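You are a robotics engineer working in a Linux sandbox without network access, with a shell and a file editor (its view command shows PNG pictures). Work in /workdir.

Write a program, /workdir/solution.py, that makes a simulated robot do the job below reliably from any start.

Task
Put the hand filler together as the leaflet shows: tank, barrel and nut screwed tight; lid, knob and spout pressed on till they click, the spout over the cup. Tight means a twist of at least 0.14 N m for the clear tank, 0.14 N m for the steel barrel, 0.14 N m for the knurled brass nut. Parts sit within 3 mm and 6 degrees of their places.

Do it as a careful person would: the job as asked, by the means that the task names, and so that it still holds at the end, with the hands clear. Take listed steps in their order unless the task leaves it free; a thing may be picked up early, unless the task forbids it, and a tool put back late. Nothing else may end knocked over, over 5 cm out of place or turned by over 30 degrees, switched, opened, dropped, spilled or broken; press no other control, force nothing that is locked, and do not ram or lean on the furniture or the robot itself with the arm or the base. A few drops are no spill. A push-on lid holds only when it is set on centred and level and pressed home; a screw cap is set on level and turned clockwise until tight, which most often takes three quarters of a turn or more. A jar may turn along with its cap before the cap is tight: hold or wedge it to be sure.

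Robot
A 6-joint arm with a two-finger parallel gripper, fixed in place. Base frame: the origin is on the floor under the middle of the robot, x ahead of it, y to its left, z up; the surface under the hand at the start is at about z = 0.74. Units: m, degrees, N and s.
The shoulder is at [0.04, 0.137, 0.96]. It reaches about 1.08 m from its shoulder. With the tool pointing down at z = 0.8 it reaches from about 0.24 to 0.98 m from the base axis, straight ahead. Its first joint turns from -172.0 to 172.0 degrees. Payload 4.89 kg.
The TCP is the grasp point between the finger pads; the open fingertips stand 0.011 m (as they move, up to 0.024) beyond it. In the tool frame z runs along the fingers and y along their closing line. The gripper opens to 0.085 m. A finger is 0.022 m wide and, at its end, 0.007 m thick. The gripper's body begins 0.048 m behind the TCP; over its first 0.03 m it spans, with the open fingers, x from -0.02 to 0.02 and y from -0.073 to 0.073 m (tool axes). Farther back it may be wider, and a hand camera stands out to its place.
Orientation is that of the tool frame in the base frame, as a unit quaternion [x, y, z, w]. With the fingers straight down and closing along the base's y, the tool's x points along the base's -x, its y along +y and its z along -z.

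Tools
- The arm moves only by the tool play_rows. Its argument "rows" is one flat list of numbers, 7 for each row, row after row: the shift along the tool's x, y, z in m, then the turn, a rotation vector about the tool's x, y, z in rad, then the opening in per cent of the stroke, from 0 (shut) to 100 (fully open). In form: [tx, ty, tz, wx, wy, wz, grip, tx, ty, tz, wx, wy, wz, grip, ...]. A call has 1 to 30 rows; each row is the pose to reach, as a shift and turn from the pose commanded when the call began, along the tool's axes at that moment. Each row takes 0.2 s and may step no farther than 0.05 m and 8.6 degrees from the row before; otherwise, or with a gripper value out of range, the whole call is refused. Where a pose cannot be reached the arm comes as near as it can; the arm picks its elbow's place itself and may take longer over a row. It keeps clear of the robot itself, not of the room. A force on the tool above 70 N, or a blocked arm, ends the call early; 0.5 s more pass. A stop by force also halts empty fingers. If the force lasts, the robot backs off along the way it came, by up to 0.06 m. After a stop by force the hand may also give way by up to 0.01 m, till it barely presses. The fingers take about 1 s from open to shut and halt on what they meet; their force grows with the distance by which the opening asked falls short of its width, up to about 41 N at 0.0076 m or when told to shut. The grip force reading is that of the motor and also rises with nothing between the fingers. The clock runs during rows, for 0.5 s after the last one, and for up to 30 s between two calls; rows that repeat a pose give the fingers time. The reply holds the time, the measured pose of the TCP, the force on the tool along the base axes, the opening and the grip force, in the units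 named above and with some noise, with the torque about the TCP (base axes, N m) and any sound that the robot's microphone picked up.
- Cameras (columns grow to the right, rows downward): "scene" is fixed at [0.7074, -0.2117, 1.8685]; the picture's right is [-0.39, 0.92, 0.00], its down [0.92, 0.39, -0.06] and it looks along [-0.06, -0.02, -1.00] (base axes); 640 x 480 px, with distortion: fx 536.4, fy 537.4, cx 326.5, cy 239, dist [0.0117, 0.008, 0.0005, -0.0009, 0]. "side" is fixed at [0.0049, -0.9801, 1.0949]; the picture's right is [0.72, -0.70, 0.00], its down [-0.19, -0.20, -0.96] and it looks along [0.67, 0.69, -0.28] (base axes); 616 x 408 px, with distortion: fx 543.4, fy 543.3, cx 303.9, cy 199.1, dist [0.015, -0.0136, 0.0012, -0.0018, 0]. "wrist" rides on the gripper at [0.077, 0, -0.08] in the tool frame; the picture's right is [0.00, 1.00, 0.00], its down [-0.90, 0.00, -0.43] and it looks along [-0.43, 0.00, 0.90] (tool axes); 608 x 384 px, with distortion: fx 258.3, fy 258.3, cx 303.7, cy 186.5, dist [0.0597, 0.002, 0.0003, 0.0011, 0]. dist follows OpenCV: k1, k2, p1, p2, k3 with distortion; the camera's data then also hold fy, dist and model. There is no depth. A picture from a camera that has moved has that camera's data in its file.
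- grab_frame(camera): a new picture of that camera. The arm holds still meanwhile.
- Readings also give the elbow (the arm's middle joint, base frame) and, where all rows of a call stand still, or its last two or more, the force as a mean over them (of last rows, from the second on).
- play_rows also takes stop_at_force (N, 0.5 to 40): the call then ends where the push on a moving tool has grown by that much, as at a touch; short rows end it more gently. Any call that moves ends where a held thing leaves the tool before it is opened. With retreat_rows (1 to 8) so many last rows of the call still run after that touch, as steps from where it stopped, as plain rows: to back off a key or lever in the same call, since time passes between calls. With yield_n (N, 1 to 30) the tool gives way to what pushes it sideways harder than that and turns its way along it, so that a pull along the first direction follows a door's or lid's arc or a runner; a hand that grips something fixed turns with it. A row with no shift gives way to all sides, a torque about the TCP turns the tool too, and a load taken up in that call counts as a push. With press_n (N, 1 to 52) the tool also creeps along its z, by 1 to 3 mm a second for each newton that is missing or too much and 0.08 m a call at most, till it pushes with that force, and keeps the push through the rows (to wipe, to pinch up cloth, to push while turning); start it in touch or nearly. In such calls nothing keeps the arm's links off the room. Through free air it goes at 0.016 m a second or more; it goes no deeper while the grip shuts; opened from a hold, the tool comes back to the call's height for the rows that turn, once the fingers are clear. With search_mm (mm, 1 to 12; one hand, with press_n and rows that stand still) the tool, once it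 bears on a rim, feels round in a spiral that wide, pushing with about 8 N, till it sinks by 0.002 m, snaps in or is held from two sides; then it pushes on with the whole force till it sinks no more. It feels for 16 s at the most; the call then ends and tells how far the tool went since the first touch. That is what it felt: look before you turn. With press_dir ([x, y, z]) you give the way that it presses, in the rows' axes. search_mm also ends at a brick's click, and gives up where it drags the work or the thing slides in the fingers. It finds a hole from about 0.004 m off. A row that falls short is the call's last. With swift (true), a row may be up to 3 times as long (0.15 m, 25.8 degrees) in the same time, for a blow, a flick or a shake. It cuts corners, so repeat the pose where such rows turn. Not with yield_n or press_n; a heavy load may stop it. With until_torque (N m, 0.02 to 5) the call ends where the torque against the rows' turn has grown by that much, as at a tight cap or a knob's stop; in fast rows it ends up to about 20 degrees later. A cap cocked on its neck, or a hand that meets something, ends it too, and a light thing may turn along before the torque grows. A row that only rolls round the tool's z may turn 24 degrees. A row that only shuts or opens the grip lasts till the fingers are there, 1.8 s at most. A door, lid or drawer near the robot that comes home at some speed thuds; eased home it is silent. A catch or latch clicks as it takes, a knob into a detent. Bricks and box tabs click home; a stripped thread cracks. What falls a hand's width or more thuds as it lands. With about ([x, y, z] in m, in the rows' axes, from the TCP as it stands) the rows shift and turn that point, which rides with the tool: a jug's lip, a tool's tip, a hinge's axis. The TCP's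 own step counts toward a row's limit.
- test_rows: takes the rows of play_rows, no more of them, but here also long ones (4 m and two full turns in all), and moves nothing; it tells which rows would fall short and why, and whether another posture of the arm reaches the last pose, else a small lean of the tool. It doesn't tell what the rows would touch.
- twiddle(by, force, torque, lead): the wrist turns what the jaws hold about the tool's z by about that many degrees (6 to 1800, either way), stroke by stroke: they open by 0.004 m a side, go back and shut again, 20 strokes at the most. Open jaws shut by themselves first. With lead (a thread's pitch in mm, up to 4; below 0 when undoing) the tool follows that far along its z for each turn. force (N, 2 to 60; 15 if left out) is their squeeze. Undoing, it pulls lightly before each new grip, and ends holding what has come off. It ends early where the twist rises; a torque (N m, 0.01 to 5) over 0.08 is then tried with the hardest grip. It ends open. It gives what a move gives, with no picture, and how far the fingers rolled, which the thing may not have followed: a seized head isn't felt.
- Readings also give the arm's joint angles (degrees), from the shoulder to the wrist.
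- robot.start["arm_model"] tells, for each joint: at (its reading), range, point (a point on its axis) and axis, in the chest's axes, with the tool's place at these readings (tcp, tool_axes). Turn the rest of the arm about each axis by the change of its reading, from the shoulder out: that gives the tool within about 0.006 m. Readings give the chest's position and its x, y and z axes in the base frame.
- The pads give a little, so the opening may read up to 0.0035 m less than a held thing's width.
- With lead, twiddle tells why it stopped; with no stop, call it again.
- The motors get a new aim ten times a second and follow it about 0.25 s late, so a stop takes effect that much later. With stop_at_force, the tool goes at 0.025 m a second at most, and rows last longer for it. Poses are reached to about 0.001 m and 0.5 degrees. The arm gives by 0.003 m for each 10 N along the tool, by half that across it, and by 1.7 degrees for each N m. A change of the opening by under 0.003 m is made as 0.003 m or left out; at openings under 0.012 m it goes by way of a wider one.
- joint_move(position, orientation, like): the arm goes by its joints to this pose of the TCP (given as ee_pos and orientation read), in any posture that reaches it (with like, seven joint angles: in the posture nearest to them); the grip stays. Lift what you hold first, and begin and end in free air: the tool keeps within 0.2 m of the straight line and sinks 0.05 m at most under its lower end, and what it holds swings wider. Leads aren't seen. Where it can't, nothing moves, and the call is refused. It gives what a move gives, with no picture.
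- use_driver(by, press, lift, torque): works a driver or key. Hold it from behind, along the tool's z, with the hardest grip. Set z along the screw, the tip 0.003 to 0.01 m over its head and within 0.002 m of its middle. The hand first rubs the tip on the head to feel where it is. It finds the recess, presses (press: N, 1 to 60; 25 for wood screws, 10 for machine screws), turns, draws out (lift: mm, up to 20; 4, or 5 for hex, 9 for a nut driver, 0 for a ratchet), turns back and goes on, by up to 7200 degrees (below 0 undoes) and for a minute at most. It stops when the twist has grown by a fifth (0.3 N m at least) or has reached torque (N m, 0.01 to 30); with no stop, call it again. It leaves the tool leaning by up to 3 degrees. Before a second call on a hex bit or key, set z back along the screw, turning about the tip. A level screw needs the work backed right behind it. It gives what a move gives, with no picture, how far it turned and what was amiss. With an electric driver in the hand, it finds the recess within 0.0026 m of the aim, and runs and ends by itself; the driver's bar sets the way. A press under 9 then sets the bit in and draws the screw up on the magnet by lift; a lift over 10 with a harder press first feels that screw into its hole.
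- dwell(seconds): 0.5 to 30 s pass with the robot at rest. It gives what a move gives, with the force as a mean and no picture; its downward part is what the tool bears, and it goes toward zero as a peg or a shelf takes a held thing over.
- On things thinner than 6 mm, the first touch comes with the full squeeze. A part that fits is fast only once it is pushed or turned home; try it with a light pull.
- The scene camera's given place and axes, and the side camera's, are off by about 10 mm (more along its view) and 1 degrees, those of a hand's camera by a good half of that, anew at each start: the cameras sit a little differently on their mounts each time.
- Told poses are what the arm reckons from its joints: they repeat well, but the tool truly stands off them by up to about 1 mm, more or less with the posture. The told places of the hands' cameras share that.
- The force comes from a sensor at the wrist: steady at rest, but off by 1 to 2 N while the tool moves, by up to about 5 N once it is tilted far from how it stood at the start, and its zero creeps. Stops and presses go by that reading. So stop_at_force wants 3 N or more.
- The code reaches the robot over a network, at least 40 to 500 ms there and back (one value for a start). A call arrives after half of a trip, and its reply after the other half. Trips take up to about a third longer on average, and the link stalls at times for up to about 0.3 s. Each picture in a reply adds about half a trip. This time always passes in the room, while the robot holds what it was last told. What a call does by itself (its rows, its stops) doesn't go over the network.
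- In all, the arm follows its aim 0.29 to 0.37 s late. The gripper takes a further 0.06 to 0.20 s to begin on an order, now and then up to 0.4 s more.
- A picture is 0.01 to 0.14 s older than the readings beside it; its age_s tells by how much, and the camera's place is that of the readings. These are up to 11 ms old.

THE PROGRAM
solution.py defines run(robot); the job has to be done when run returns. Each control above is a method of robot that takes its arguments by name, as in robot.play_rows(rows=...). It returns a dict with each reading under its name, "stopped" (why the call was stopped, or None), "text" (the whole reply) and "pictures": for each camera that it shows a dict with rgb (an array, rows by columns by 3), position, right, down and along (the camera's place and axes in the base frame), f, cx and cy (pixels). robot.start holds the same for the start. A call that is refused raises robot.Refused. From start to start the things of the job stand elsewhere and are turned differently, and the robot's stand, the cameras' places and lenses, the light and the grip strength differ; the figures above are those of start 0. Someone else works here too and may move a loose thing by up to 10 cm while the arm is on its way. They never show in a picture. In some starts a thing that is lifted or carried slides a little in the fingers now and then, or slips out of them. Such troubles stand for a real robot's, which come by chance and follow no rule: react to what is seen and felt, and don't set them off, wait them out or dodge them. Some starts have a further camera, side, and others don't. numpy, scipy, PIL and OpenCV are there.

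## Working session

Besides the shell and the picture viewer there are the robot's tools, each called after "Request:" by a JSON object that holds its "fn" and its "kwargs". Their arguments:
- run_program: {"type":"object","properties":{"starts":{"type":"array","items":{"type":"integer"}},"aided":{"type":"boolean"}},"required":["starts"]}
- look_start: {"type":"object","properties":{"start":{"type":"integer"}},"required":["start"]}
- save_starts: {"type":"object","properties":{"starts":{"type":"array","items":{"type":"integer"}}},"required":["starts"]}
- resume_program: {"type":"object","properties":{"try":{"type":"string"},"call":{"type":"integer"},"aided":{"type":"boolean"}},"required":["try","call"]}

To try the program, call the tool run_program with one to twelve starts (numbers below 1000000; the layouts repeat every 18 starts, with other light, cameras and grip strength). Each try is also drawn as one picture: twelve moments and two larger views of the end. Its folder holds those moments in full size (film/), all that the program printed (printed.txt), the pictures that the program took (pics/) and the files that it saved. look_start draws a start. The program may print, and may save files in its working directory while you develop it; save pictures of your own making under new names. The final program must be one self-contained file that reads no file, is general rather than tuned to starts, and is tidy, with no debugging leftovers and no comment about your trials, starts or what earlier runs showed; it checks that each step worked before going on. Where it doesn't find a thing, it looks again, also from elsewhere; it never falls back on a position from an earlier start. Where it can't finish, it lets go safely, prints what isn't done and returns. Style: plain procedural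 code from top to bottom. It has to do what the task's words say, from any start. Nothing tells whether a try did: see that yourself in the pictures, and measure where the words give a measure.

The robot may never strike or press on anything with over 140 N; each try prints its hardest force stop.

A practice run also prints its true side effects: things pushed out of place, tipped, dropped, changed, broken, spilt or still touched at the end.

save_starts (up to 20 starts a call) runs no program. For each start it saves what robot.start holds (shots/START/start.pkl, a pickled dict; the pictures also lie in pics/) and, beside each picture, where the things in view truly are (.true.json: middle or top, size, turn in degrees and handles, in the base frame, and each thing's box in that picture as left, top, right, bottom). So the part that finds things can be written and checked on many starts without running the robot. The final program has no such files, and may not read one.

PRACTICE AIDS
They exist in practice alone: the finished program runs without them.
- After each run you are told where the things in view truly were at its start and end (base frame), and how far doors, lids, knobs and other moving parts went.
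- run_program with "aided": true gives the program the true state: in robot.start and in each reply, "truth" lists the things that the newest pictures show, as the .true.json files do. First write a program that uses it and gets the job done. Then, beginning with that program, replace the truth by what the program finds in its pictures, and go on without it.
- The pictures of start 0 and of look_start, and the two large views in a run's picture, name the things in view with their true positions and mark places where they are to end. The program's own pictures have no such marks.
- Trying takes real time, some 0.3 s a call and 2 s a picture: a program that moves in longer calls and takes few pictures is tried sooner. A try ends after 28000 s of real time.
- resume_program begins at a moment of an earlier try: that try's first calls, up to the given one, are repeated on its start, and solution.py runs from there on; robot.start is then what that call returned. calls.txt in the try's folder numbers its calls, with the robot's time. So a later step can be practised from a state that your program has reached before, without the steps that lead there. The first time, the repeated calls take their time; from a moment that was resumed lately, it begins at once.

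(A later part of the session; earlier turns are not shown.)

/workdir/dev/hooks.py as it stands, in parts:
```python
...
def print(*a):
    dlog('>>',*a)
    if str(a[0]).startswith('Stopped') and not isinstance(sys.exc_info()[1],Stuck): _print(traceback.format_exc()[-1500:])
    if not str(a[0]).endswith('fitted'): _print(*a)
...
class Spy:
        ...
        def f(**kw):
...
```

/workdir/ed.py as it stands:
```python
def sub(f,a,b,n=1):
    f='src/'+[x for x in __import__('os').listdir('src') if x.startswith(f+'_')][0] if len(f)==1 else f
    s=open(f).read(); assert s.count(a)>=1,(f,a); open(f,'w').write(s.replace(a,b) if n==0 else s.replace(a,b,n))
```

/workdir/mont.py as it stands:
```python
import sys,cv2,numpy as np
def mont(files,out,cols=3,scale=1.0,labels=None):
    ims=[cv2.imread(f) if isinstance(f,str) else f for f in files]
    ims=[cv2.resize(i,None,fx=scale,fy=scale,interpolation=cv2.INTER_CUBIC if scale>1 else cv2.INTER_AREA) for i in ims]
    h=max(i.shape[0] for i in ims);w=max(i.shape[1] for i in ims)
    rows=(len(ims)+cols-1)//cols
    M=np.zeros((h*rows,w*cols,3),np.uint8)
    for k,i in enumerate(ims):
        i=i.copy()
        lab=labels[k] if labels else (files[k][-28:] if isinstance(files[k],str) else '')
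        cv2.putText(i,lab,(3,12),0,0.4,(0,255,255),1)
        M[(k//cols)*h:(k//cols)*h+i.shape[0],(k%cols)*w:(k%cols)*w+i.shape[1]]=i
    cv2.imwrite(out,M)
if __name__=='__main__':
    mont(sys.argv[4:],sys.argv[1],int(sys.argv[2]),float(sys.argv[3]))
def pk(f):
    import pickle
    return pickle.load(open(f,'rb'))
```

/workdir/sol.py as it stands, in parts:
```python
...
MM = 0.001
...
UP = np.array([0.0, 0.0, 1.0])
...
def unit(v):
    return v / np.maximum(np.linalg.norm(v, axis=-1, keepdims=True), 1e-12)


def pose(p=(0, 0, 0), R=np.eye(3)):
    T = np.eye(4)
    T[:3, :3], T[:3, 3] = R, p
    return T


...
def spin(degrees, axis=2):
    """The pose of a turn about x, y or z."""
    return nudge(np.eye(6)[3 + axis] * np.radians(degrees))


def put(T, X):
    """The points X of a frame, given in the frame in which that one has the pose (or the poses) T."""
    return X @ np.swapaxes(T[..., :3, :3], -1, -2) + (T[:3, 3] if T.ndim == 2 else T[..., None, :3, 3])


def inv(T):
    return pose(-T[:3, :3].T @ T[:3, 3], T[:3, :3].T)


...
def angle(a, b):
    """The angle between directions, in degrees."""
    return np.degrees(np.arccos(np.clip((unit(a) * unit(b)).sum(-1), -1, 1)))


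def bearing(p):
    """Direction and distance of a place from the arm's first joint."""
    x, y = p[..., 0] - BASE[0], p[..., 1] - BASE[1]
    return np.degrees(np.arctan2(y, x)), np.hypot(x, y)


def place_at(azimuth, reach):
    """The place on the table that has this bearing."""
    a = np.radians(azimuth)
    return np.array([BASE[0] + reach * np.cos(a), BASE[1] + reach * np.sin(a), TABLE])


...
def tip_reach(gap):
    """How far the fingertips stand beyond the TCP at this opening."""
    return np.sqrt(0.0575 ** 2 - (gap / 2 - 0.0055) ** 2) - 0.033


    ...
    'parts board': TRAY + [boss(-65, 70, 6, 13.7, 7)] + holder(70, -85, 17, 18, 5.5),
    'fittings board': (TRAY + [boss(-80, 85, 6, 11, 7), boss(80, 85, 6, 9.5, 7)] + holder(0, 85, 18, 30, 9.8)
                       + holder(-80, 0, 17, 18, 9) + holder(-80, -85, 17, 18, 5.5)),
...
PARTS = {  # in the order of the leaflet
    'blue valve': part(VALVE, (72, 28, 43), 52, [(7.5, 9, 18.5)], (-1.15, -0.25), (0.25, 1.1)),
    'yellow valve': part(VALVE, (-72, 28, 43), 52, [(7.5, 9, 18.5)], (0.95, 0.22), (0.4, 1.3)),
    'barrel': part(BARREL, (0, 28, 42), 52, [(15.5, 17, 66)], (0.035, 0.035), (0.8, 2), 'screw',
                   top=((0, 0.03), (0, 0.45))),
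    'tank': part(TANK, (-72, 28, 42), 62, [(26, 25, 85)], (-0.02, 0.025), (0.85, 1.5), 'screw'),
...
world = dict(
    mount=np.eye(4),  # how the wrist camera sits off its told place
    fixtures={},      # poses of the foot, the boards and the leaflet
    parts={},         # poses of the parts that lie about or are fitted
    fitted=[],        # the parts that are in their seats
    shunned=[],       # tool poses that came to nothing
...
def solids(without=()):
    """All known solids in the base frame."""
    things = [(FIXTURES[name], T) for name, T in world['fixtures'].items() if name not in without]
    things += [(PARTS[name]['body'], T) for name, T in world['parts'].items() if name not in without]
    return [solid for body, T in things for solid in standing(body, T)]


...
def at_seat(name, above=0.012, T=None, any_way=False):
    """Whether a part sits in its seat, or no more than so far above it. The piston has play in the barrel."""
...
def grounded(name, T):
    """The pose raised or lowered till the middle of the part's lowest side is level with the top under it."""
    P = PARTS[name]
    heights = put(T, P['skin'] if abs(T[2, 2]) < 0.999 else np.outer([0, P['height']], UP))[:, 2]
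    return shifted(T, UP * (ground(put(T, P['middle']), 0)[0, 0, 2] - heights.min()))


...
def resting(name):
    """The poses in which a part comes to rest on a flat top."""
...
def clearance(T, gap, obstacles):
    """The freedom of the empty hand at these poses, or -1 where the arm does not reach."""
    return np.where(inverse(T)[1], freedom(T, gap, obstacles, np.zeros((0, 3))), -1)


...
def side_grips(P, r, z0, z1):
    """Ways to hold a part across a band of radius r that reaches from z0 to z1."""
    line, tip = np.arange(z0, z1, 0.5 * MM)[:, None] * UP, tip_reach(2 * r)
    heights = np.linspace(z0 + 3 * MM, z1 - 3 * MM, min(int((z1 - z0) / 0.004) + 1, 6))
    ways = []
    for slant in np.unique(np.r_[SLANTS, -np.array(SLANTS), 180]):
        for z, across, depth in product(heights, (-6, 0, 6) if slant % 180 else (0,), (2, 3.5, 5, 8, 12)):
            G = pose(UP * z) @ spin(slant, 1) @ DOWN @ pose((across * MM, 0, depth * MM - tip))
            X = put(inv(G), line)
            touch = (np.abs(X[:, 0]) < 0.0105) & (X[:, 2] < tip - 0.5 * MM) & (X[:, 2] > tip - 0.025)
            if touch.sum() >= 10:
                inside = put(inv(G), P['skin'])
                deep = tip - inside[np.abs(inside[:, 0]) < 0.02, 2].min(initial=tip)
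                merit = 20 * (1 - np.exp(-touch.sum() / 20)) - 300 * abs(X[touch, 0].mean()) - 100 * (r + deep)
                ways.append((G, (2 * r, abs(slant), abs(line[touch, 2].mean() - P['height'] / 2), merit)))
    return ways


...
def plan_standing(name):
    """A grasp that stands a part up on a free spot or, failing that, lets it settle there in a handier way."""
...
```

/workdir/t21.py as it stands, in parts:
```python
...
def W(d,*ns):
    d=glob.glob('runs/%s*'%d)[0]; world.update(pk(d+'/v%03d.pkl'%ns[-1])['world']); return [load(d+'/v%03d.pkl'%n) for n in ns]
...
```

```bash
cd /workdir && sed -n 1441,1760p solution.py; cat meas.py; head -30 m042.txt
```

```text
        return False, settled
    world['parts'][name] = T
    if np.linalg.norm(put(T, P['middle']) - p) > 0.04:
        return examine(name, T, least)
    if abs(T[2, 2]) > 0.999 and abs(grounded(name, T) - T)[2, 3] < 0.003 and name != 'piston' and not at_seat(name):
        world['parts'][name] = grounded(name, T)
    return True, settled


def locate(name):
    """Finds the exact pose of a part, searching the table if it is not where it was."""
    if name in world['parts'] and all(examine(name, world['parts'][name])):
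        return
    for round_ in range(3):
        known = [world['parts'][name]] if name in world['parts'] else []
        for guess in (known + survey(round_)[name])[:3]:
            if examine(name, guess, FOUND * 0.8 ** round_)[0]:
                return
        if examine(name, seat_of(name))[0]:
            return
    raise Stuck(f'the {name} was not found')


# ---------------------------------------------------------------- handling the parts

def doubt(name):
    """Trusts a fit of the part at this place less from now on."""
    world['doubted'].append((name, put(world['parts'][name], PARTS[name]['middle'])))


def pick(name, plan, lift=LIFT):
    """Takes a part with the planned grasp, after a last look at it."""
    P, G = PARTS[name], plan['hold']
    travel(plan['part'] @ G @ pose(-UP * APPROACH), plan['gap'])
    view = look()
    sideways, others = np.array([1, 1, 0.3, 0, 0, 0]) * MM, solids_near(put(plan['part'], P['middle']), 0.09, (name,))
    T, score = fit(as_solid([view], name), P['body'], plan['part'], sideways, (3, 2, 1.5, 1.5), P['middle'], others)
    if score < 0.125 and covered(others, put(T, P['skin']), view['eye']) < 0.7:
        world['shunned'].append(T @ G)
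        raise Trouble(f'the {name} is not where it was')
    straight(T @ G @ pose(-UP * 0.02))
    straight(T @ G, 0.004, stop_at_force=5)
    if np.linalg.norm(hand['tool'][:3, 3] - (T @ G)[:3, 3]) > 0.002:
        world['shunned'].append(T @ G)
        raise Trouble(f'the fingers met something on the way to the {name}')
    set_grip(0)
    if not -0.0035 < hand['gap'] - plan['width'] < 0.0015:
        world['shunned'].append(T @ G)
        doubt(name)
        set_grip(max(plan['gap'], hand['gap'] + 0.005))
        raise Trouble(f'the fingers did not close on the {name} as they should')
    hand.update(held=name, hold=G, width=hand['gap'], asked=0)
    if lift:
        straight(shifted(hand['tool'], UP * lift), 0.008)


def let_go(opening=0.006):
    """Opens the fingers a little and draws them back."""
    hand['held'] = None
    set_grip(hand['gap'] + opening + MM)
    back_off()


def back_off():
    """Draws the fingers straight back or, where the arm cannot do that, up."""
    for back in (APPROACH, 0.02):
        goal = hand['tool'] @ pose(-UP * back)
        if inverse(goal, 2)[1][0]:
            return straight(goal)
    return straight(shifted(hand['tool'], UP * 0.02))


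def lower(goal):
    """Lowers the held part to the goal, or till it touches; returns how far it stays above the goal."""
    if not straight(goal, 0.002, stop_at_force=4) and hand['tool'][2, 3] > goal[2, 3] + 0.0025:
        world['shunned'].append(goal)
        raise Trouble('the arm did not get down')
    return hand['tool'][2, 3] - goal[2, 3]


def set_down(target):
    """Puts the held part down on the table."""
    name = hand['held']
    travel(shifted(target @ hand['hold'], UP * 0.02))
    straight(shifted(target @ hand['hold'], UP * 0.008))
    if lower(shifted(target @ hand['hold'], -UP * 0.006)) < 0.0005:
        lower(shifted(hand['tool'], -UP * 0.01))
    let_go(0.012)
    world['parts'][name] = target


def aim_at_seat(name, target):
    """Brings the held part just over the mouth of its seat; returns the tool's pose at the target."""
    P, in_foot = PARTS[name], inv(world['fixtures']['foot']) @ target
    rise = UP * (P['mouth'] + 0.004 - in_foot[2, 3])
    if name in ('nut', 'ring', 'knob'):
        rod = UP * PARTS['piston']['height']
        rise[:2] = (put(world['parts']['piston'], rod) - put(seat_of('piston'), rod))[:2]
    travel(shifted(target @ hand['hold'], rise + UP * 0.012))
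    if not check_fixture([look()], 'foot'):
        recover()
        survey()
        raise Trouble('the foot is not where it was')
    goal = world['fixtures']['foot'] @ in_foot @ hand['hold']
    straight(shifted(goal, rise))
    return goal


def insert(name, target):
    """Lowers the held part into its seat with a light touch. On a rim, it gives way and feels for the opening."""
    P = PARTS[name]
    goal = aim_at_seat(name, target)
    over, down = hand['tool'], list(-hand['tool'][2, :3])
    allowed = dict(set=0.0025, sink=0.004, press=0.0045, screw=0.0105)[P['fastening']]
    deepest = shifted(goal, -UP * 0.003 * (P['fastening'] != 'sink'))
    inside = None
    for _ in range(6):
        lower(deepest)
        touch = hand['tool'][2, 3]
        if touch - goal[2, 3] < allowed:
            return
        play([hand['tool']] * 10, press_n=4, yield_n=1.5, press_dir=down)
        if touch - hand['tool'][2, 3] < 0.002:
            if inside is not None:
                break
            inside = 'it sank' in (play([hand['tool']] * 10, press_n=8, search_mm=4, press_dir=down)['stopped'] or '')
        if hand['tool'][2, 3] - goal[2, 3] < allowed:
            return
        deepest = shifted(hand['tool'], UP * (deepest[2, 3] - hand['tool'][2, 3]))
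    if inside:
        return
    straight(shifted(hand['tool'], UP * 0.002))
    clear = shifted(hand['tool'], UP * (over[2, 3] + 0.012 - hand['tool'][2, 3]))
    if not straight(clear, 0.003, stop_at_force=8):
        raise Trouble(f'the {name} did not go into its seat')


def press_home(hardest=30):
    """Pushes straight down, a little at a time, till it clicks; returns whether it did."""
    start, clicked = hand['tool'], False
    for _ in range(16):
        lines = play([shifted(hand['tool'], -UP * 0.0012)] * 3)['text'].splitlines()
        done = clicked or hand['force'][2] > hardest or start[2, 3] - hand['tool'][2, 3] > 0.008
        clicked |= any(line.startswith('heard') and ('snap' in line or 'click' in line) for line in lines)
        if done:
            break
    play([shifted(hand['tool'], UP * 0.0003 * max(hand['force'][2], 0))] * 2)
    return clicked


def screw_tight():
    """Turns the held part till its twist is well over what the task asks; returns whether it got there."""
    name, hand['held'] = hand['held'], None
    for _ in range(2):
        reply = note(hand['robot'].twiddle(by=1200, force=20, torque=0.2, lead=3))
        hand['asked'] = hand['gap']
        if reply['stopped'] and 'twist' in reply['stopped']:
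            break
    world['parts'][name] = seat_of(name)
    back_off()
    return bool(reply['stopped']) and 'torque asked' in reply['stopped']


def press_from_above(name):
    """Presses a part that sits on its seat home with the shut fingertips."""
    top = put(world['parts'][name], UP * (PARTS[name]['height'] + tip_reach(0)))
    T = np.array([pose(top) @ facing(bearing(top)[0] + yaw) for yaw in range(-90, 91, 30)])
    T = T[np.argmax(clearance(T, 0, solids((name,))) - 1e-5 * effort(T, hand['tool']))]
    travel(shifted(T, UP * 0.02), 0)
    lower(shifted(T, -UP * 0.004))
    press_home(45)
    back_off()


def move_aside(name):
    """Moves a part to a free spot, upright if it can; returns whether there was a way to."""
    plan = plan_standing(name)
    if plan:
        pick(name, plan)
        set_down(plan['target'])
    return bool(plan)


def make_room(name):
    """Moves the nearest loose part that keeps the fingers from this one."""
    X = put(world['parts'][name], PARTS[name]['skin'])
    gaps = {other: min(distance(solid, X).min() for solid in standing(PARTS[other]['body'], T))
            for other, T in world['parts'].items() if other != name and other not in world['fitted']}
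    for other in sorted(gaps, key=gaps.get):
        if gaps[other] < 0.06:
            locate(other)
            if move_aside(other):
                return
    doubt(name)
    raise Trouble(f'there is no way to take the {name}')


def recover():
    """After a step that failed: puts down what is held, and gets the fingers clear."""
    if hand['held']:
        name = hand['held']
        spot, as_it_is = pose(free_spot(name)), touching_down(name, pose(R=world['parts'][name][:3, :3]))
        for turn in (np.eye(4), as_it_is, *resting(name)):
            targets = np.array([spot @ spin(yaw) @ turn for yaw in range(0, 360, 20)])
            target, merit = best_placing(name, hand['hold'], hand['gap'], targets, solids((name,)), False)
            if merit > -np.inf:
                return set_down(target)
        set_down(spot @ as_it_is)
    elif clearance(hand['tool'][None], hand['gap'], solids())[0] < 0.015:
        back_off()


def fit_part(name):
    """Works on one part till a look shows it fast in its seat."""
    P, fast, world['shunned'] = PARTS[name], False, []
    for _ in range(20):
        try:
            recover()
            locate(name)
            if at_seat(name, 0.0022) and (fast or P['fastening'] in ('set', 'sink')):
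                world['fitted'].append(name)
                return
            if at_seat(name) and P['fastening'] == 'press':
                press_from_above(name)
                fast = True
                continue
            plan = plan_fitting(name)
            if plan is None:
                if not move_aside(name):
                    make_room(name)
                continue
            started = P['fastening'] in ('screw', 'press') and at_seat(name, any_way=True)
            pick(name, plan, 0 if started else LIFT)
            if not started:
                insert(name, plan['target'])
            elif not P['round']:
                straight(shifted(plan['target'], UP * (plan['part'] - plan['target'])[2, 3]) @ plan['hold'])
            if P['fastening'] == 'screw':
                fast = screw_tight()
            else:
                fast = P['fastening'] == 'press' and press_home()
                let_go()
                world['parts'][name] = seat_of(name)
        except Trouble as trouble:
            print(f'{name}: {trouble}')
    raise Stuck(f'the {name} could not be fitted')


def take_off(name):
    """Takes a part off its seat again and stands it aside."""
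    for _ in range(6):
        try:
            recover()
            locate(name)
            if not at_seat(name, any_way=True):
                return
            move_aside(name)
        except Trouble as trouble:
            print(f'{name}: {trouble}')
    raise Stuck(f'the {name} could not be taken off')


def cup_in_place():
    """Whether a look shows the cup in its recess."""
    for _ in range(3):
        try:
            recover()
            if examine('cup', seat_of('cup'))[0] and at_seat('cup', 0.0035):
                return True
        except Trouble as trouble:
            print(f'cup: {trouble}')
    return False


def check_cup():
    """A last look at the one part that stands loose. While it is set right, the spout has to come off."""
    again = ('blue valve', 'cup', 'spout')
    for _ in range(3):
        if cup_in_place():
            return
        world['fitted'] = [name for name in world['fitted'] if name not in again]
        take_off('spout')
        for name in again:
            fit_part(name)
    world['fitted'].remove('cup')
    raise Stuck('the cup does not stay in its place')


def clear_hand():
    """Puts down whatever is still held, and lifts the hand clear of the work."""
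    try:
        recover()
    except Trouble:
        if hand['held']:
            straight(shifted(hand['tool'], UP * (TABLE - hand['tool'][2, 3])), stop_at_force=4)
            let_go()
    straight(shifted(hand['tool'], UP * 0.06), 0.03)


def run(robot):
    """Does the whole job."""
    hand['robot'] = robot
    note(robot.start)
    try:
        get_bearings(robot.start)
        for name in PARTS:
            fit_part(name)
            print(f'{name}: fitted')
        check_cup()
        print('The hand filler is together.')
    except Exception as reason:
        print(f'Stopped: {reason}. Not done:', ', '.join(name for name in PARTS if name not in world['fitted']))
    try:
        clear_hand()
    except (Trouble, robot.Refused) as reason:
        print(f'The hand could not be lifted clear: {reason}')
"""Rows: start | foot x y yaw | xyz of yellow blue strainer spring piston ring cup tank lid barrel nut knob spout | spout yaw"""
import sys, numpy as np
from sol import PARTS, spin, pose, put
N=['yellow valve','blue valve','strainer','spring','piston','ring','cup','tank','lid','barrel','nut','knob','spout']
for l in open(sys.argv[1]):
    v=[float(x) for x in l.split()]; F=pose([v[1]/1e3,v[2]/1e3,.74])@spin(v[3]); X=np.array(v[4:43]).reshape(13,3)/1e3
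    E=np.array([X[k]-put(F,PARTS[n]['seat']+[0,-0.0255*(n=='spout'),PARTS[n]['height']/2]) for k,n in enumerate(N)])*1e3
    d=np.linalg.norm(E,axis=1); print(int(v[0]),'worst %.1f mm (%s), worst height %.1f mm, spout turned %+.0f deg'%(d.max(),N[d.argmax()],abs(E[:,2]).max(),(v[43]-v[3]+180)%360-180))
218 632 503 88 601 432 792 607 576 792 600 433 836 604 504 811 604 504 867 603 504 871 668 574 765 601 433 825 601 433 873 604 504 821 604 504 857 604 504 907 632 575 805 86
219 384 563 106 377 485 792 337 624 792 377 485 836 357 555 811 357 555 867 357 554 871 395 641 765 377 486 825 377 486 873 357 555 821 357 555 857 357 555 907 361 632 805 109
220 642 -316 175 712 -349 792 568 -339 792 711 -349 836 640 -343 811 639 -345 867 639 -344 871 573 -276 765 711 -350 825 711 -350 873 640 -344 821 640 -344 857 639 -345 907 570 -313 805 175
221 658 -262 174 726 -296 792 583 -282 792 726 -296 836 655 -290 811 655 -289 867 655 -289 871 589 -220 765 727 -297 825 727 -297 873 655 -289 821 655 -289 857 655 -289 907 586 -257 805 174
222 346 666 88 315 595 792 322 739 792 315 595 836 318 668 811 318 668 867 318 667 871 383 737 765 315 596 825 315 596 873 318 667 821 318 667 857 318 668 907 347 738 805 87
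223 699 -338 -8 631 -300 792 774 -321 792 632 -299 836 702 -310 811 703 -311 867 703 -311 871 764 -382 765 632 -300 825 632 -300 873 703 -310 821 703 -310 857 703 -311 907 772 -346 805 -5
224 575 -184 -159 652 -185 792 518 -235 792 652 -184 836 585 -211 811 585 -210 867 585 -210 871 496 -178 765 652 -185 825 652 -185 873 585 -210 821 585 -210 857 585 -210 907 509 -212 805 -160
225 632 -306 19 554 -303 792 691 -256 792 554 -303 836 624 -279 811 623 -281 867 623 -280 871 711 -315 765 555 -303 825 555 -303 873 623 -280 821 623 -280 857 623 -281 907 700 -281 805 19
226 584 -193 5 510 -171 792 654 -159 792 509 -171 836 580 -165 811 581 -166 867 581 -165 871 659 -221 765 510 -171 825 510 -171 873 581 -165 821 581 -165 857 581 -166 907 656 -185 805 5
227 733 -308 -91 764 -238 792 760 -381 792 763 -237 836 761 -308 811 761 -309 867 762 -309 871 698 -380 765 763 -237 825 763 -237 873 761 -309 821 761 -309 857 761 -309 907 734 -380 805 -92
228 603 -197 -73 609 -121 792 651 -259 792 609 -120 836 630 -190 811 630 -189 867 630 -189 871 591 -276 765 609 -120 825 609 -120 873 630 -189 821 630 -189 857 630 -189 907 626 -266 805 -72
229 697 271 -57 682 347 792 760 226 792 681 347 836 722 286 811 721 286 867 721 286 871 708 192 765 682 347 825 682 347 873 721 286 821 721 286 857 721 286 907 738 212 805 -58
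```

```bash
cd /workdir && cat ed.py bld.sh res.py && ls src && cat t32.py && cat t36.py && ls runs | tail -20
```

```text
def sub(f,a,b,n=1):
    f='src/'+[x for x in __import__('os').listdir('src') if x.startswith(f+'_')][0] if len(f)==1 else f
    s=open(f).read(); assert s.count(a)>=1,(f,a); open(f,'w').write(s.replace(a,b) if n==0 else s.replace(a,b,n))
#!/bin/sh
# ./bld.sh        -> sol.py (plain) and solution.py (with dev hooks);  ./bld.sh final -> plain solution.py
cd /workdir; cat src/[a-z]_*.py > sol.py
if [ "$1" = final ]; then cp sol.py solution.py; else cat sol.py dev/hooks.py > solution.py; fi
"""res.py RUNPREFIX vN [extra.py] : solution.py that resumes just after picture N of that run; prints the call number"""
import sys,glob,pickle,base64,os
d=glob.glob('/workdir/runs/%s*'%sys.argv[1])[0]; v=pickle.load(open('%s/v%03d.pkl'%(d,int(sys.argv[2])),'rb'))
os.system('./bld.sh')
st=base64.b64encode(pickle.dumps({k:v[k] for k in ('world','held','hold','gap','call')})).decode()
open('solution.py','a').write('''
import base64
def get_bearings(start):
    st=pickle.loads(base64.b64decode(%r)); world.update(st['world']); DEV['calls']=st['call']
    hand.update(held=st['held'],hold=st['hold'],width=st['gap'],asked=0 if st['held'] else st['gap'])
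    note(hand['robot'].dwell(seconds=0.5)); extra()
def extra(): pass
_fp=fit_part
def fit_part(n):
    if n not in world['fitted']: _fp(n)
_note=note
def note(r): return _note(r) if 'ee_pos' in r else r
'''%st+(open(sys.argv[3]).read() if len(sys.argv)>3 else ''))
print(os.path.basename(d),'call',v['call'],'fitted',v['world']['fitted'],'held',v['held'])
a_geometry.py
b_things.py
c_vision.py
d_finding.py
e_planning.py
f_motion.py
g_job.py
from t21 import *
import time
def settle(n,T):
    P=PARTS[n]; lean=angle(T[:3,2],UP)
    if not P['round']: return T
    if P['either_end'] and lean>90: T=turned_over(n,T); lean=180-lean
    h=lambda l:-put(spin(l,1),P['skin']-P['middle'])[:,2].min()
    l=int(round(lean))
    while True:
        c=[k for k in range(l-4,l+5) if 0<=k<=180]; b=min(c,key=h)
        if h(b)>=h(l)-1e-9: break
        l=b
    m=put(T,P['middle']); return pose([m[0],m[1],TABLE])@spin(np.degrees(np.arctan2(T[1,2],T[0,2])))@touching_down(n,spin(l,1))
run_,k=sys.argv[1],int(sys.argv[2])
W(run_,k); az=bearing(world['fixtures']['foot'][:3,3])[0]
for n in list(PARTS)[1:]:
    t0=time.time(); out=[]
    for turn in resting(n):
      L=angle(turn[:3,2],UP)
      if L<1 and PARTS[n]['round']: continue
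      for da,r in ((8,0.45),(-42,0.93)):
        for rel in ((0,) if L>179 and PARTS[n]['round'] else (10,100,190,280)):
            world['parts']={n:pose(place_at(az+da,r))@spin(az+da+rel)@turn}; msg=''; ok=False
            for k in range(6):
                if plan_fitting(n): ok=True; break
                p=plan_standing(n)
                if not p: msg+=' NONE'; break
                world['parts'][n]=settle(n,p['target']); msg+=' >%.0f'%angle(world['parts'][n][:3,2],UP)
            out.append(k if ok else 'FAIL(%.0f r%.2f rel%d%s)'%(L,r,rel,msg))
    print(n,*out,'%.0fs'%(time.time()-t0),flush=True)
from t21 import *
import re,collections
D=collections.defaultdict(list)
for f in glob.glob('runs/03[0-9]_*/log.txt'):
    part=None
    for l in open(f):
        m=re.search(r'fit_part (.*)',l); part=m[1].strip() if m else part
        m=re.search(r'prelook .* lean (\d+)/(\d+) v(\d+)',l)
        if m and part and 5<int(m[2])<175:
            d=pk(f.replace('log.txt','v%03d.pkl'%int(m[3]))); world.update(d['world']); t={x['name']:x for x in d['truth']}.get(TN[part])
            if part not in world['parts'] or not t: continue
            T=world['parts'][part]; G=grounded(part,T); G=G if abs(G-T)[2,3]<0.003 else T
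            e=[(centre(part,X)[2]-t['centre'][2])*1e3 for X in (T,G)]
            if abs(e[0])<5: D[part.split()[-1]].append(e)
for k,v in D.items(): print(k,len(v),'mean',np.mean(v,0).round(1),'sd',np.std(v,0).round(1))
039_start45
039_start49
040_start42
041_start40
042_start218
042_start219
042_start220
042_start221
042_start222
042_start223
042_start224
042_start225
042_start226
042_start227
042_start228
042_start229
043_start219
044_start219
045_start219
046_start219
```

```bash
cd /workdir && cat runs/042_start219/printed.txt; sed -n 1,200p runs/042_start219/calls.txt | cut -c1-200 | grep -n -i -E "force|stop|left" | head -20; cat t35.py | head -60
```

```text
blue valve: fitted
yellow valve: the fingers did not close on the yellow valve as they should
yellow valve: the yellow valve left the fingers
yellow valve: fitted
barrel: the barrel left the fingers
barrel: fitted
tank: fitted
spring: fitted
strainer: fitted
piston: fitted
lid: fitted
nut: fitted
ring: fitted
knob: fitted
cup: fitted
spout: fitted
The hand filler is together.
from t21 import *
import sol
for r,k in (('039_start40',60),('039_start42',60),('039_start38',60),('039_start49',60),('038_start43',60),('038_start37',60)):
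    W(r,k); az=bearing(world['fixtures']['foot'][:3,3])[0]
    for reach,shift,spread in ((0.68,0,1),(0.52,-3,1),(0.74,5,1),(0.36,10,1.6)):
        print(r[4:],reach,[round(over(place_at(a,reach),0.38)[1]*1000) for a in az+shift+spread*np.linspace(35,-50,8)],end='; ')
    print()
```

```bash
cd /workdir && cat t21.py | head -40 && ./bld.sh final && cp sol.py sol_v2.py && cat > t37.py <<'EOF'
"""how far under the axis do the pads reach in planned grasps of lying parts"""
from t21 import *
import time
def bite(n,G,w):
    P=PARTS[n]; r,z0,z1=P['holds'][np.argmin(abs(2*P['holds'][:,0]-w))]
    if abs(2*r-w)>1e-4: return np.nan
    line=np.arange(z0,z1,0.0005)[:,None]*UP; tip=tip_reach(w)
    d=G[:3,2]*[1,1,0]
    if np.linalg.norm(d)<0.1: return np.nan
    d=unit(d)
    for s in np.arange(0,20,0.25):
        X=put(inv(G),line+d*s*MM)
        if ((abs(X[:,0])<0.011)&(X[:,2]<tip)).sum()<4: break
    return s
W(sys.argv[1],int(sys.argv[2])); az=bearing(world['fixtures']['foot'][:3,3])[0]
B=world['fixtures']['fittings board']
for n in sys.argv[3].split(','):
    n=n.replace('_',' '); t0=time.time(); out=[]
    side=[t for t in resting(n) if abs(t[2,2])<0.7][-1]
    places=[pose(place_at(az+8,0.45))@spin(az+8+rel)@side for rel in (10,100,190,280)]
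    places+=[B@pose((0.126-PARTS[n]['radius']-0.0005,-0.03,0.006))@spin(yaw)@side for yaw in (90,270)]
    places+=[B@pose((0.02,-0.136+PARTS[n]['radius']+0.0005,0.006))@spin(yaw)@side for yaw in (0,180)]
    for A in places:
        world['parts']={n:A}; p=plan_standing(n)
        if not p: out.append('none'); continue
        G=p['hold']; T=p['part']@G
        out.append('%.1f/%.1f(s%.0f>%.0f)'%(bite(n,G,p['width']),clearance(T[None],p['width'],solids((n,)))[0]*1e3,angle(G[:3,2],-UP),angle(p['target'][:3,2],UP)))
    print('%-12s'%n,*out,'%.0fs'%(time.time()-t0),flush=True)
EOF
export OMP_NUM_THREADS=1; (python t37.py 039_start40 20 yellow_valve,barrel,spring,strainer,piston,tank > o_a.txt &  python t37.py 039_start40 20 nut,ring,knob,cup,spout,lid > o_b.txt; wait); cat o_a.txt o_b.txt
```

```text
from dev.off import *
def desc(p):
    if not p: return None
    T=p['part']@p['hold']; U=p['target']@p['hold']; G=p['hold']
    return 'merit %.1f slant %.0f w %.0f tilt %.0f>%.0f side %.1f r %.2f tgt %.0f'%(p['merit'],angle(G[:3,2],-UP),p['width']*1000,angle(T[:3,2],-UP),angle(U[:3,2],-UP),(p['gap']-p['width'])*500,bearing(T[:3,3])[1],angle(p['target'][:3,2],UP))
def W(d,*ns):
    d=glob.glob('runs/%s*'%d)[0]; world.update(pk(d+'/v%03d.pkl'%ns[-1])['world']); return [load(d+'/v%03d.pkl'%n) for n in ns]
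if __name__=='__main__':
  W('026_start115',35); print(desc(plan_standing('barrel')))
  vs=W('026_start111',116,117); T,s=study(vs,'knob',world['parts']['knob']); print(s,angle(T[:3,2],UP)); world['parts']['knob']=T
  p=plan_standing('knob'); print(desc(p)); world['parts']['knob']=p['target']; print(desc(plan_standing('knob')))
  vs=W('026_start114',72,73); G=world['parts']['piston']; print(study(vs,'piston',G)[1],[study(vs,'piston',T)[1] for T,_ in candidates(vs,'piston',G[:3,3],0.12)[:2]])
  vs=W('026_start109',119,120); print(study(vs,'spout',world['parts']['spout'])[1])
  O={**pk('o0.pkl'),**pk('o1.pkl')}; reset(); world.update(O['/workdir/runs/008_start49']); world['parts']={'spout':world['parts']['spout']}; print(desc(plan_standing('spout')))
  # every part, in every resting pose, in the open
  W('026_start108',16)
  for n in PARTS:
    for turn in resting(n):
        world['parts']={n:pose(place_at(-45,0.55))@spin(40)@turn}; msg=''
        for k in range(4):
            if plan_fitting(n): msg+=' FIT'; break
            p=plan_standing(n)
            if not p: msg+=' NONE'; break
            msg+=' >%.0f (%.0f)'%(angle(p['target'][:3,2],UP),p['merit']); world['parts'][n]=p['target']
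        print(n,'%.0f'%angle(turn[:3,2],UP),msg,end=' | ')
    print()
yellow valve 4.8/2.5(s35>0) 4.8/2.5(s35>0) 2.0/5.5(s90>90) 4.8/2.5(s35>0) 2.0/2.9(s90>90) 2.0/2.9(s90>90) 2.0/2.9(s90>90) 2.0/2.9(s90>90) 18s
barrel       9.5/5.9(s55>0) 10.8/4.9(s55>0) 2.2/13.9(s90>91) 9.5/5.9(s55>0) 2.2/9.9(s90>91) 8.5/3.2(s55>0) 8.5/3.2(s55>0) 8.5/3.2(s55>0) 4s
spring       4.5/3.3(s35>0) 5.2/2.5(s35>0) 4.5/3.3(s35>0) 5.2/2.5(s35>0) 4.0/1.6(s55>0) 4.0/1.6(s55>0) 4.0/1.6(s55>0) 4.0/1.6(s55>0) 5s
strainer     11.2/4.7(s45>0) 6.2/5.1(s55>0) 8.8/6.2(s110>107) 11.2/4.7(s45>0) 8.8/6.2(s110>107) 6.2/2.7(s55>0) 8.8/6.2(s110>107) 6.2/5.1(s55>0) 9s
piston       5.0/2.2(s55>0) 6.2/1.6(s55>0) 2.2/5.5(s90>93) 5.0/2.2(s55>0) 2.2/3.3(s90>93) 3.8/1.9(s55>0) 2.2/3.3(s90>93) 3.8/1.9(s55>0) 11s
tank         12.0/13.6(s55>0) 12.0/13.6(s55>0) 3.8/6.1(s55>0) 12.0/13.6(s55>0) 8.5/6.5(s55>0) 12.0/9.6(s55>0) 12.0/9.6(s55>0) 12.0/9.6(s55>0) 2s
nut          7.0/5.4(s45>0) 7.2/6.2(s55>0) 6.5/11.8(s70>30) 7.2/6.2(s55>0) 5.2/7.5(s70>30) 5.2/3.4(s55>0) 5.2/3.4(s55>0) 5.2/3.4(s55>0) 42s
ring         3.2/0.9(s55>0) 3.2/0.9(s55>0) 3.2/0.9(s55>0) 3.2/0.9(s55>0) 2.0/6.0(s90>30) 2.0/6.0(s90>30) 2.0/6.0(s90>30) 2.0/6.0(s90>30) 68s
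knob         10.5/5.7(s45>0) 9.2/5.6(s55>0) 2.0/14.7(s90>90) 10.5/5.7(s45>0) 2.0/10.7(s90>90) 7.2/3.8(s55>0) 7.2/3.8(s55>0) 7.2/3.8(s55>0) 31s
cup          9.8/9.3(s35>0) 6.5/10.3(s45>0) 2.0/16.8(s90>85) 9.8/9.3(s35>0) 3.8/3.1(s55>0) 6.5/6.3(s45>0) 5.5/7.5(s55>0) 6.5/6.3(s45>0) 3s
spout        11.5/3.0(s45>0) 10.8/3.6(s55>0) 2.2/12.7(s90>90) 11.5/3.0(s45>0) 3.8/3.4(s55>0) 10.8/3.6(s55>0) 7.2/3.5(s55>0) 10.8/3.6(s55>0) 6sTraceback (most recent call last):
  File "/workdir/t37.py", line 19, in <module>
    side=[t for t in resting(n) if abs(t[2,2])<0.7][-1]
         ~~~~~~~~~~~~~~~~~~~~~~~~~~~~~~~~~~~~~~~~~~^^^^
IndexError: list index out of range
```

```bash
cd /workdir && cp -r src dev/src_v2 && python - <<'EOF'
from ed import sub
sub('e','''                merit = 20 * (1 - np.exp(-touch.sum() / 20)) - 300 * abs(X[touch, 0].mean()) - 100 * (r + deep)
''','''                past_axis = (tip - X[touch, 2].min()) * abs(np.sin(np.radians(slant)))
                merit = 20 * (1 - np.exp(-touch.sum() / 20)) - 300 * abs(X[touch, 0].mean()) - 100 * (r + deep)
                merit -= 10 * np.exp(-past_axis / 0.0025) * (24 < abs(slant) < 160)
''')
sub('f','''    if abs(T[2, 2]) > 0.999 and abs(grounded(name, T) - T)[2, 3] < 0.003 and name != 'piston' and not at_seat(name):
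''','''    in_holder = name == 'piston' and T[2, 2] > 0.9
    if abs(grounded(name, T) - T)[2, 3] < 0.003 and not in_holder and not at_seat(name):
''')
EOF
cat src/[a-z]_*.py > sol.py
export OMP_NUM_THREADS=1; (python t37.py 039_start40 20 yellow_valve,barrel,spring,strainer,piston,tank,cup,spout > o_a.txt &  python t37.py 039_start40 20 nut,ring,knob > o_b.txt; wait); cat o_a.txt o_b.txt; head -12 dev/off.py
```

```text
yellow valve 4.8/2.5(s35>0) 4.8/2.5(s35>0) 3.5/4.0(s90>90) 4.8/2.5(s35>0) 2.0/2.9(s90>90) 2.0/2.9(s90>90) 2.0/2.9(s90>90) 2.0/2.9(s90>90) 22s
barrel       9.5/5.9(s55>0) 10.8/4.9(s55>0) 8.0/7.9(s90>91) 9.5/5.9(s55>0) 5.2/7.0(s90>91) 8.5/3.2(s55>0) 8.5/3.2(s55>0) 8.5/3.2(s55>0) 5s
spring       5.2/2.5(s35>0) 6.2/1.6(s55>0) 5.2/2.5(s35>0) 6.2/1.6(s55>0) 4.0/1.6(s55>0) 4.0/1.6(s55>0) 4.0/1.6(s55>0) 4.0/1.6(s55>0) 6s
strainer     11.2/4.7(s45>0) 6.2/5.1(s55>0) 8.8/6.2(s110>107) 11.2/4.7(s45>0) 8.8/6.2(s110>107) 6.2/2.7(s55>0) 8.8/6.2(s110>107) 6.2/5.1(s55>0) 7s
piston       5.0/2.2(s55>0) 6.2/1.6(s55>0) 2.2/5.5(s90>93) 5.0/2.2(s55>0) 2.2/3.3(s90>93) 3.8/1.9(s55>0) 2.2/3.3(s90>93) 3.8/1.9(s55>0) 9s
tank         12.0/13.6(s55>0) 12.0/13.6(s55>0) 5.0/5.0(s55>0) 12.0/13.6(s55>0) 8.5/6.5(s55>0) 12.0/9.6(s55>0) 12.0/9.6(s55>0) 12.0/9.6(s55>0) 2s
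cup          11.0/8.6(s24>0) 12.8/6.8(s45>0) 8.0/10.8(s90>85) 11.0/8.6(s24>0) 3.8/3.1(s55>0) 7.5/6.2(s45>0) 8.0/6.1(s55>0) 7.5/6.2(s45>0) 3s
spout        11.5/3.0(s45>0) 10.8/3.6(s55>0) 8.2/6.7(s90>90) 11.5/3.0(s45>0) 3.8/3.4(s55>0) 10.8/3.6(s55>0) 7.2/3.5(s55>0) 10.8/3.6(s55>0) 6s
nut          9.0/4.4(s45>0) 7.2/6.2(s55>0) 6.5/11.8(s70>30) 7.2/6.2(s55>0) 6.0/6.8(s70>30) 5.2/3.4(s55>0) 5.2/3.4(s55>0) 5.2/3.4(s55>0) 38s
ring         3.2/0.9(s55>0) 3.2/0.9(s55>0) 3.2/0.9(s55>0) 3.2/0.9(s55>0) 3.5/4.5(s90>30) 3.5/4.5(s90>30) 3.5/4.5(s90>30) 3.5/4.5(s90>30) 73s
knob         10.5/5.7(s45>0) 9.2/5.6(s55>0) 8.2/8.7(s90>90) 10.5/5.7(s45>0) 5.0/7.7(s90>90) 7.2/3.8(s55>0) 7.2/3.8(s55>0) 7.2/3.8(s55>0) 26s
import sys,glob,pickle,time; sys.path[:0]=['/workdir']
from sol import *
import sol
from mont import mont,pk
np.set_printoptions(precision=4,suppress=True,linewidth=200)
TN={'blue valve':'blue valve','yellow valve':'yellow valve','barrel':'steel barrel','tank':'clear tank','spring':'brass spring','strainer':'green strainer','piston':'piston','lid':'black tank lid','nut':'knurled brass nut','ring':'red stop ring','knob':'black palm knob','cup':'orange drip cup','spout':'white spout','foot':'filler foot','parts board':'filler parts board','fittings board':'filler fittings board','leaflet':'hand filler leaflet'}
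def load(f):
    d=pk(f)
    if d['rgb'].ndim<3: d['rgb']=cv2.imdecode(d['rgb'],1)
    v=make_view(d,pose(d['p'],d['R']),d['gap']); v['truth']={t['name']:t for t in d.get('truth') or []}; v['name']=f; v['d']=d; return v
def reset(): world.update(mount=np.eye(4),fixtures={},parts={},fitted=[],shunned=[],doubted=[],table=None,edge=None)
def draw(v,things,scale=1.5,box=None,gamma=0.8):Traceback (most recent call last):
  File "<stdin>", line 7, in <module>
  File "/workdir/ed.py", line 3, in sub
    s=open(f).read(); assert s.count(a)>=1,(f,a); open(f,'w').write(s.replace(a,b) if n==0 else s.replace(a,b,n))
                             ^^^^^^^^^^^^^
AssertionError: ('src/f_motion.py', "    if abs(T[2, 2]) > 0.999 and abs(grounded(name, T) - T)[2, 3] < 0.003 and name != 'piston' and not at_seat(name):\n")
```

```bash
cd /workdir && grep -n "0.999 and abs(grounded" src/*.py; python - <<'EOF'
from ed import sub
sub('e','''                past_axis = (tip - X[touch, 2].min()) * abs(np.sin(np.radians(slant)))
''','')
sub('e','''                merit -= 10 * np.exp(-past_axis / 0.0025) * (24 < abs(slant) < 160)
''','''                if crosswise > 0.5:  # taken from the side, a round part needs the pads well past its axis
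                    merit -= 30 * np.exp(-crosswise * (tip - X[touch, 2].min()) / 0.0015)
''')
sub('e','''        for z, across, depth in product(heights,''','''        crosswise = abs(np.sin(np.radians(slant)))
        for z, across, depth in product(heights,''')
import glob
f=[f for f in glob.glob('src/*.py') if '0.999 and abs(grounded' in open(f).read()][0]
sub(f,'''    if abs(T[2, 2]) > 0.999 and abs(grounded(name, T) - T)[2, 3] < 0.003 and name != 'piston' and not at_seat(name):
''','''    in_holder = name == 'piston' and T[2, 2] > 0.9
    if abs(grounded(name, T) - T)[2, 3] < 0.003 and not in_holder and not at_seat(name):
''')
EOF
cat src/[a-z]_*.py > sol.py; diff dev/final_v2.py sol.py
export OMP_NUM_THREADS=1; (python t37.py 039_start40 20 yellow_valve,barrel,spring,strainer,piston,tank,cup,spout > o_a.txt &  python t37.py 039_start40 20 nut,ring,knob > o_b.txt; wait); cat o_a.txt o_b.txt; cat dev/scatter.py; cat dev/hooks.py
```

```text
src/g_job.py:189:    if abs(T[2, 2]) > 0.999 and abs(grounded(name, T) - T)[2, 3] < 0.003 and name != 'piston' and not at_seat(name):
983a984
>         crosswise = abs(np.sin(np.radians(slant)))
991a993,994
>                 if crosswise > 0.5:  # taken from the side, a round part needs the pads well past its axis
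>                     merit -= 30 * np.exp(-crosswise * (tip - X[touch, 2].min()) / 0.0015)
1445c1448,1449
<     if abs(T[2, 2]) > 0.999 and abs(grounded(name, T) - T)[2, 3] < 0.003 and name != 'piston' and not at_seat(name):
---
>     in_holder = name == 'piston' and T[2, 2] > 0.9
>     if abs(grounded(name, T) - T)[2, 3] < 0.003 and not in_holder and not at_seat(name):
yellow valve 4.8/2.5(s35>0) 4.8/2.5(s35>0) 3.5/4.0(s90>90) 4.8/2.5(s35>0) 3.5/1.5(s90>90) 3.5/1.5(s90>90) 3.5/1.5(s90>90) 3.5/1.5(s90>90) 26s
barrel       9.5/5.9(s55>0) 10.8/4.9(s55>0) 8.0/7.9(s90>91) 9.5/5.9(s55>0) 5.2/7.0(s90>91) 8.5/3.2(s55>0) 8.5/3.2(s55>0) 8.5/3.2(s55>0) 6s
spring       5.2/2.5(s35>0) 6.2/1.6(s55>0) 5.2/2.5(s35>0) 6.2/1.6(s55>0) 4.0/1.6(s55>0) 4.0/1.6(s55>0) 4.0/1.6(s55>0) 4.0/1.6(s55>0) 7s
strainer     11.2/4.7(s45>0) 6.2/5.1(s55>0) 8.8/6.2(s110>107) 11.2/4.7(s45>0) 8.8/6.2(s110>107) 7.2/1.6(s55>0) 8.8/6.2(s110>107) 6.2/5.1(s55>0) 9s
piston       5.0/2.2(s55>0) 5.0/2.2(s55>0) 3.5/4.0(s90>93) 5.0/2.2(s55>0) 3.5/2.1(s90>93) 3.8/1.9(s55>0) 3.5/2.1(s90>93) 3.8/1.9(s55>0) 10s
tank         12.0/13.6(s55>0) 12.0/13.6(s55>0) 5.0/5.0(s55>0) 12.0/13.6(s55>0) 8.5/6.5(s55>0) 12.0/9.6(s55>0) 12.0/9.6(s55>0) 12.0/9.6(s55>0) 3s
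cup          11.0/8.6(s24>0) 12.8/6.8(s45>0) 8.0/10.8(s90>85) 11.0/8.6(s24>0) 3.8/3.1(s55>0) 9.8/5.1(s45>0) 8.0/6.1(s55>0) 9.8/5.1(s45>0) 2s
spout        11.5/3.0(s45>0) 10.8/3.6(s55>0) 8.2/6.7(s90>90) 11.5/3.0(s45>0) 3.8/3.4(s55>0) 10.8/3.6(s55>0) 7.2/3.5(s55>0) 10.8/3.6(s55>0) 6s
nut          9.0/4.4(s45>0) 7.2/6.2(s55>0) 6.5/11.8(s70>30) 7.2/6.2(s55>0) 6.0/6.8(s70>30) 7.2/2.2(s55>0) 7.2/2.2(s55>0) 7.2/2.2(s55>0) 39s
ring         3.2/0.9(s55>0) 3.2/0.9(s55>0) 3.2/0.9(s55>0) 3.2/0.9(s55>0) 3.5/4.5(s90>30) 3.5/4.5(s90>30) 3.5/4.5(s90>30) 3.5/4.5(s90>30) 78s
knob         10.5/5.7(s45>0) 9.2/5.6(s55>0) 8.2/8.7(s90>90) 10.5/5.7(s45>0) 5.0/7.7(s90>90) 7.2/3.8(s55>0) 7.2/3.8(s55>0) 7.2/3.8(s55>0) 25s

# ---- DEV stress test: put parts down in odd poses, forget them, then do the job
_gb=get_bearings
def get_bearings(start):
    _gb(start)
    rng=np.random.default_rng(int(abs(start['pictures']['scene']['position'][0])*1e6))
    names=['piston']+list(rng.choice(['strainer','spring','nut','ring','lid','blue valve','yellow valve','cup','knob'],4,replace=False))
    for name in names:
        try:
            recover(); locate(name); plan=plan_fitting(name) or plan_standing(name)
            if not plan: continue
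            pick(name,plan); P=PARTS[name]; foot=world['fixtures']['foot'][:3,3]
            for _ in range(300):
                p=place_at(bearing(foot)[0]+rng.uniform(-35,35),rng.uniform(0.45,0.85))
                if on_table(p)<0.1 or np.linalg.norm((p-foot)[:2])<0.13: continue
                R=facing(bearing(p)[0]+rng.uniform(-90,90),rng.choice([-1,1])*rng.uniform(40,65),rng.uniform(-20,20))@inv(hand['hold']); R[:3,3]=0
                T=pose(p+UP*rng.uniform(0.03,0.06))@touching_down(name,R)@hand['hold']
                if inverse(T)[1][0] and freedom(T[None],hand['gap']+0.02,solids((name,)),load())[0]>0.015: break
            travel(T); hand['held']=None; set_grip(hand['gap']+0.02); straight(shifted(hand['tool'],UP*0.05)); world['parts'].pop(name)
            print('scattered',name,p)
        except (Trouble,Stuck) as t: print('scatter',name,t)
    world['shunned']=[]; survey(); print('after scatter',[(n,t.get('tilt')) for n in names for t in [TRUTH.get(TN[n],{})]])
TRUTH={}
_lk2=look
def look():
    v=_lk2(); TRUTH.update(DEV['truth']); return v


# ---------------------------------------------------------------- DEV hooks
import pickle, time, sys, traceback
np.set_printoptions(precision=1, suppress=True, linewidth=220)
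TN={'blue valve':'blue valve','yellow valve':'yellow valve','barrel':'steel barrel','tank':'clear tank','spring':'brass spring','strainer':'green strainer','piston':'piston','lid':'black tank lid','nut':'knurled brass nut','ring':'red stop ring','knob':'black palm knob','cup':'orange drip cup','spout':'white spout','foot':'filler foot','parts board':'filler parts board','fittings board':'filler fittings board','leaflet':'hand filler leaflet'}
DEV=dict(truth={},n=0,calls=0,clock=0,depth=0,last=None)
LOG=open('log.txt','w')
def dlog(*a): _print('%4d %5.0f'%(DEV['calls'],DEV['clock']),' '*DEV['depth'],*a,flush=True,file=LOG)
import builtins; _print=builtins.print
def print(*a):
    dlog('>>',*a)
    if str(a[0]).startswith('Stopped') and not isinstance(sys.exc_info()[1],Stuck): _print(traceback.format_exc()[-1500:])
    if not str(a[0]).endswith('fitted'): _print(*a)
def terr(n,T=None):
    t=DEV['truth'].get(TN[n])
    if T is None: T=world['parts'].get(n) if n in PARTS else world['fixtures'].get(n)
    if t is None or T is None: return ''
    if n in PARTS: return 'err %s lean %.0f/%s'%((put(T,np.array([0,-0.0255 if n=='spout' else 0,PARTS[n]['height']/2]))-t['centre'])*1000,angle(T[:3,2],UP),t.get('tilt'))
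    return 'err %s'%((T[:3,3]-[*t['centre'][:2],.74])*1000)
class Spy:
    def __init__(s,r): s.r=r; s.start=r.start; s.Refused=r.Refused
    def __getattr__(s,k):
        def f(**kw):
            r=getattr(s.r,k)(**kw); DEV['calls']+=1; DEV['clock']=r.get('clock',DEV['clock']); DEV['last']=r
            if k=='grab_frame':
                DEV['truth']={t['name']:t for t in r.get('truth') or []}; DEV['n']+=1
                d=dict(r['pictures']['wrist'],p=hand['tool'][:3,3],R=hand['tool'][:3,:3],gap=hand['gap'],truth=r.get('truth'),world=world,held=hand['held'],hold=hand['hold'],call=DEV['calls'])
                d['rgb']=cv2.imencode('.png',d['rgb'])[1]
                pickle.dump(d,open('v%03d.pkl'%DEV['n'],'wb'))
            else:
                h=[l for l in r['text'].split('\n') if l.startswith('heard')]
                if r['stopped'] or h or k=='twiddle' or 'press_n' in kw: dlog('~',k,(r['stopped'] or '').replace('the force on the tool changed by as much as was asked','touch').split(';')[0][:110],h or '','F',np.array(r['force']),'gap %.1f'%(r['finger_gap']*1000),r.get('fingers rolled',''),r.get('the tool went since the first touch',''),'z %.1f'%(r['ee_pos'][2]*1000) if 'press_n' in kw else '')
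            return r
        return f
def wrap_(fn,after=None,before=None):
    f=globals()[fn]
    def g(*a,**k):
        if before:
            m=before(*a,**k)
            if m is not None: dlog(fn,m)
        DEV['depth']+=bool(before); t=time.process_time()
        try: r=f(*a,**k)
        finally: DEV['depth']-=bool(before)
        if after:
            m=after(r,*a,**k)
            if m is not None: dlog(fn,'->',m,'(%.0fs)'%(time.process_time()-t) if time.process_time()-t>6 else '')
        return r
    globals()[fn]=g
def pdesc(p):
    if not p: return 'None'
    T=p['part']@p['hold']; U=p['target']@p['hold']; G=p['hold']
    return 'merit %.1f slant %.0f tilt %.0f>%.0f side %.1f tipz %.1f r %.2f tgt lean %.0f'%(p['merit'],angle(G[:3,2],-UP),angle(T[:3,2],-UP),angle(U[:3,2],-UP),(p['gap']-p['width'])*500,put(G,UP*tip_reach(p['width']))[2]*1000,bearing(T[:3,3])[1],angle(p['target'][:3,2],UP))
wrap_('find_fixture',lambda r,v,n,*a:'%s %.2f %s'%(n,r[1],terr(n,r[0])))
wrap_('calibrate',lambda r,v:'%.2f n=%d %s'%(r,len(v),terr('foot')))
wrap_('find_parts',lambda r,v:' '.join('%s:%d'%(n,len(p)) for n,p in r.items()))
wrap_('study',lambda r,v,n,g:'%s %.2f %s v%d'%(n,r[1],terr(n,r[0]),DEV['n']))
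wrap_('survey',None,lambda *a:a)
wrap_('fit_part',None,lambda n:n)
wrap_('locate',lambda r,n:'off seat %s'%((inv(seat_of(n))@world['parts'][n])[:3,3]*1000) if np.linalg.norm((seat_of(n)-world['parts'][n])[:2,3])<.03 else None)
wrap_('plan_fitting',lambda r,n:pdesc(r))
wrap_('plan_standing',lambda r,n:pdesc(r))
wrap_('pick',lambda r,n,*a:'gap %.1f F %s'%(hand['gap']*1000,hand['force']))
wrap_('lower',lambda r,g:'left %.1f F %s'%(r*1000,hand['force']))
wrap_('press_home',lambda r,*a:'%s F %s'%(r,hand['force']))
wrap_('spring_inside',lambda r:r)
wrap_('press_from_above',lambda r,n:r,lambda n:n)
_fit=fit
def fit(views,body,T,loose,*a,**k):
    r=_fit(views,body,T,loose,*a,**k); DEV['fit']=r[1]; DEV.setdefault('fits',[]).append(r[1])
    if sys._getframe(1).f_code.co_name=='pick': dlog('prelook %.2f shift %s'%(r[1],(r[0]-T)[:3,3]*1000),terr(sys._getframe(1).f_locals['name'],r[0]),'v%d'%DEV['n'])
    return r
_cf=check_fixture
def check_fixture(v,n,*a):
    T=world['fixtures'][n]; r=_cf(v,n,*a); dlog('check',n,'%.2f'%DEV['fit'],'shift',(world['fixtures'][n]-T)[:3,3]*1000,terr(n)); return r
wrap_('aim_at_seat',lambda r,n,t:DEV.get('held'))
_lk=look
def look():
    v=_lk()
    if hand['held']: DEV['held']='hold '+terr(hand['held'])+' v%d'%DEV['n']
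    return v
_run=run
def run(robot):
    try: _run(Spy(robot))
    except Exception: print(traceback.format_exc()[-1500:])
    print('END calls',DEV['calls'],'clock',DEV['clock'],'cpu %.0f'%time.process_time(),'fitted',len(world['fitted']))
```

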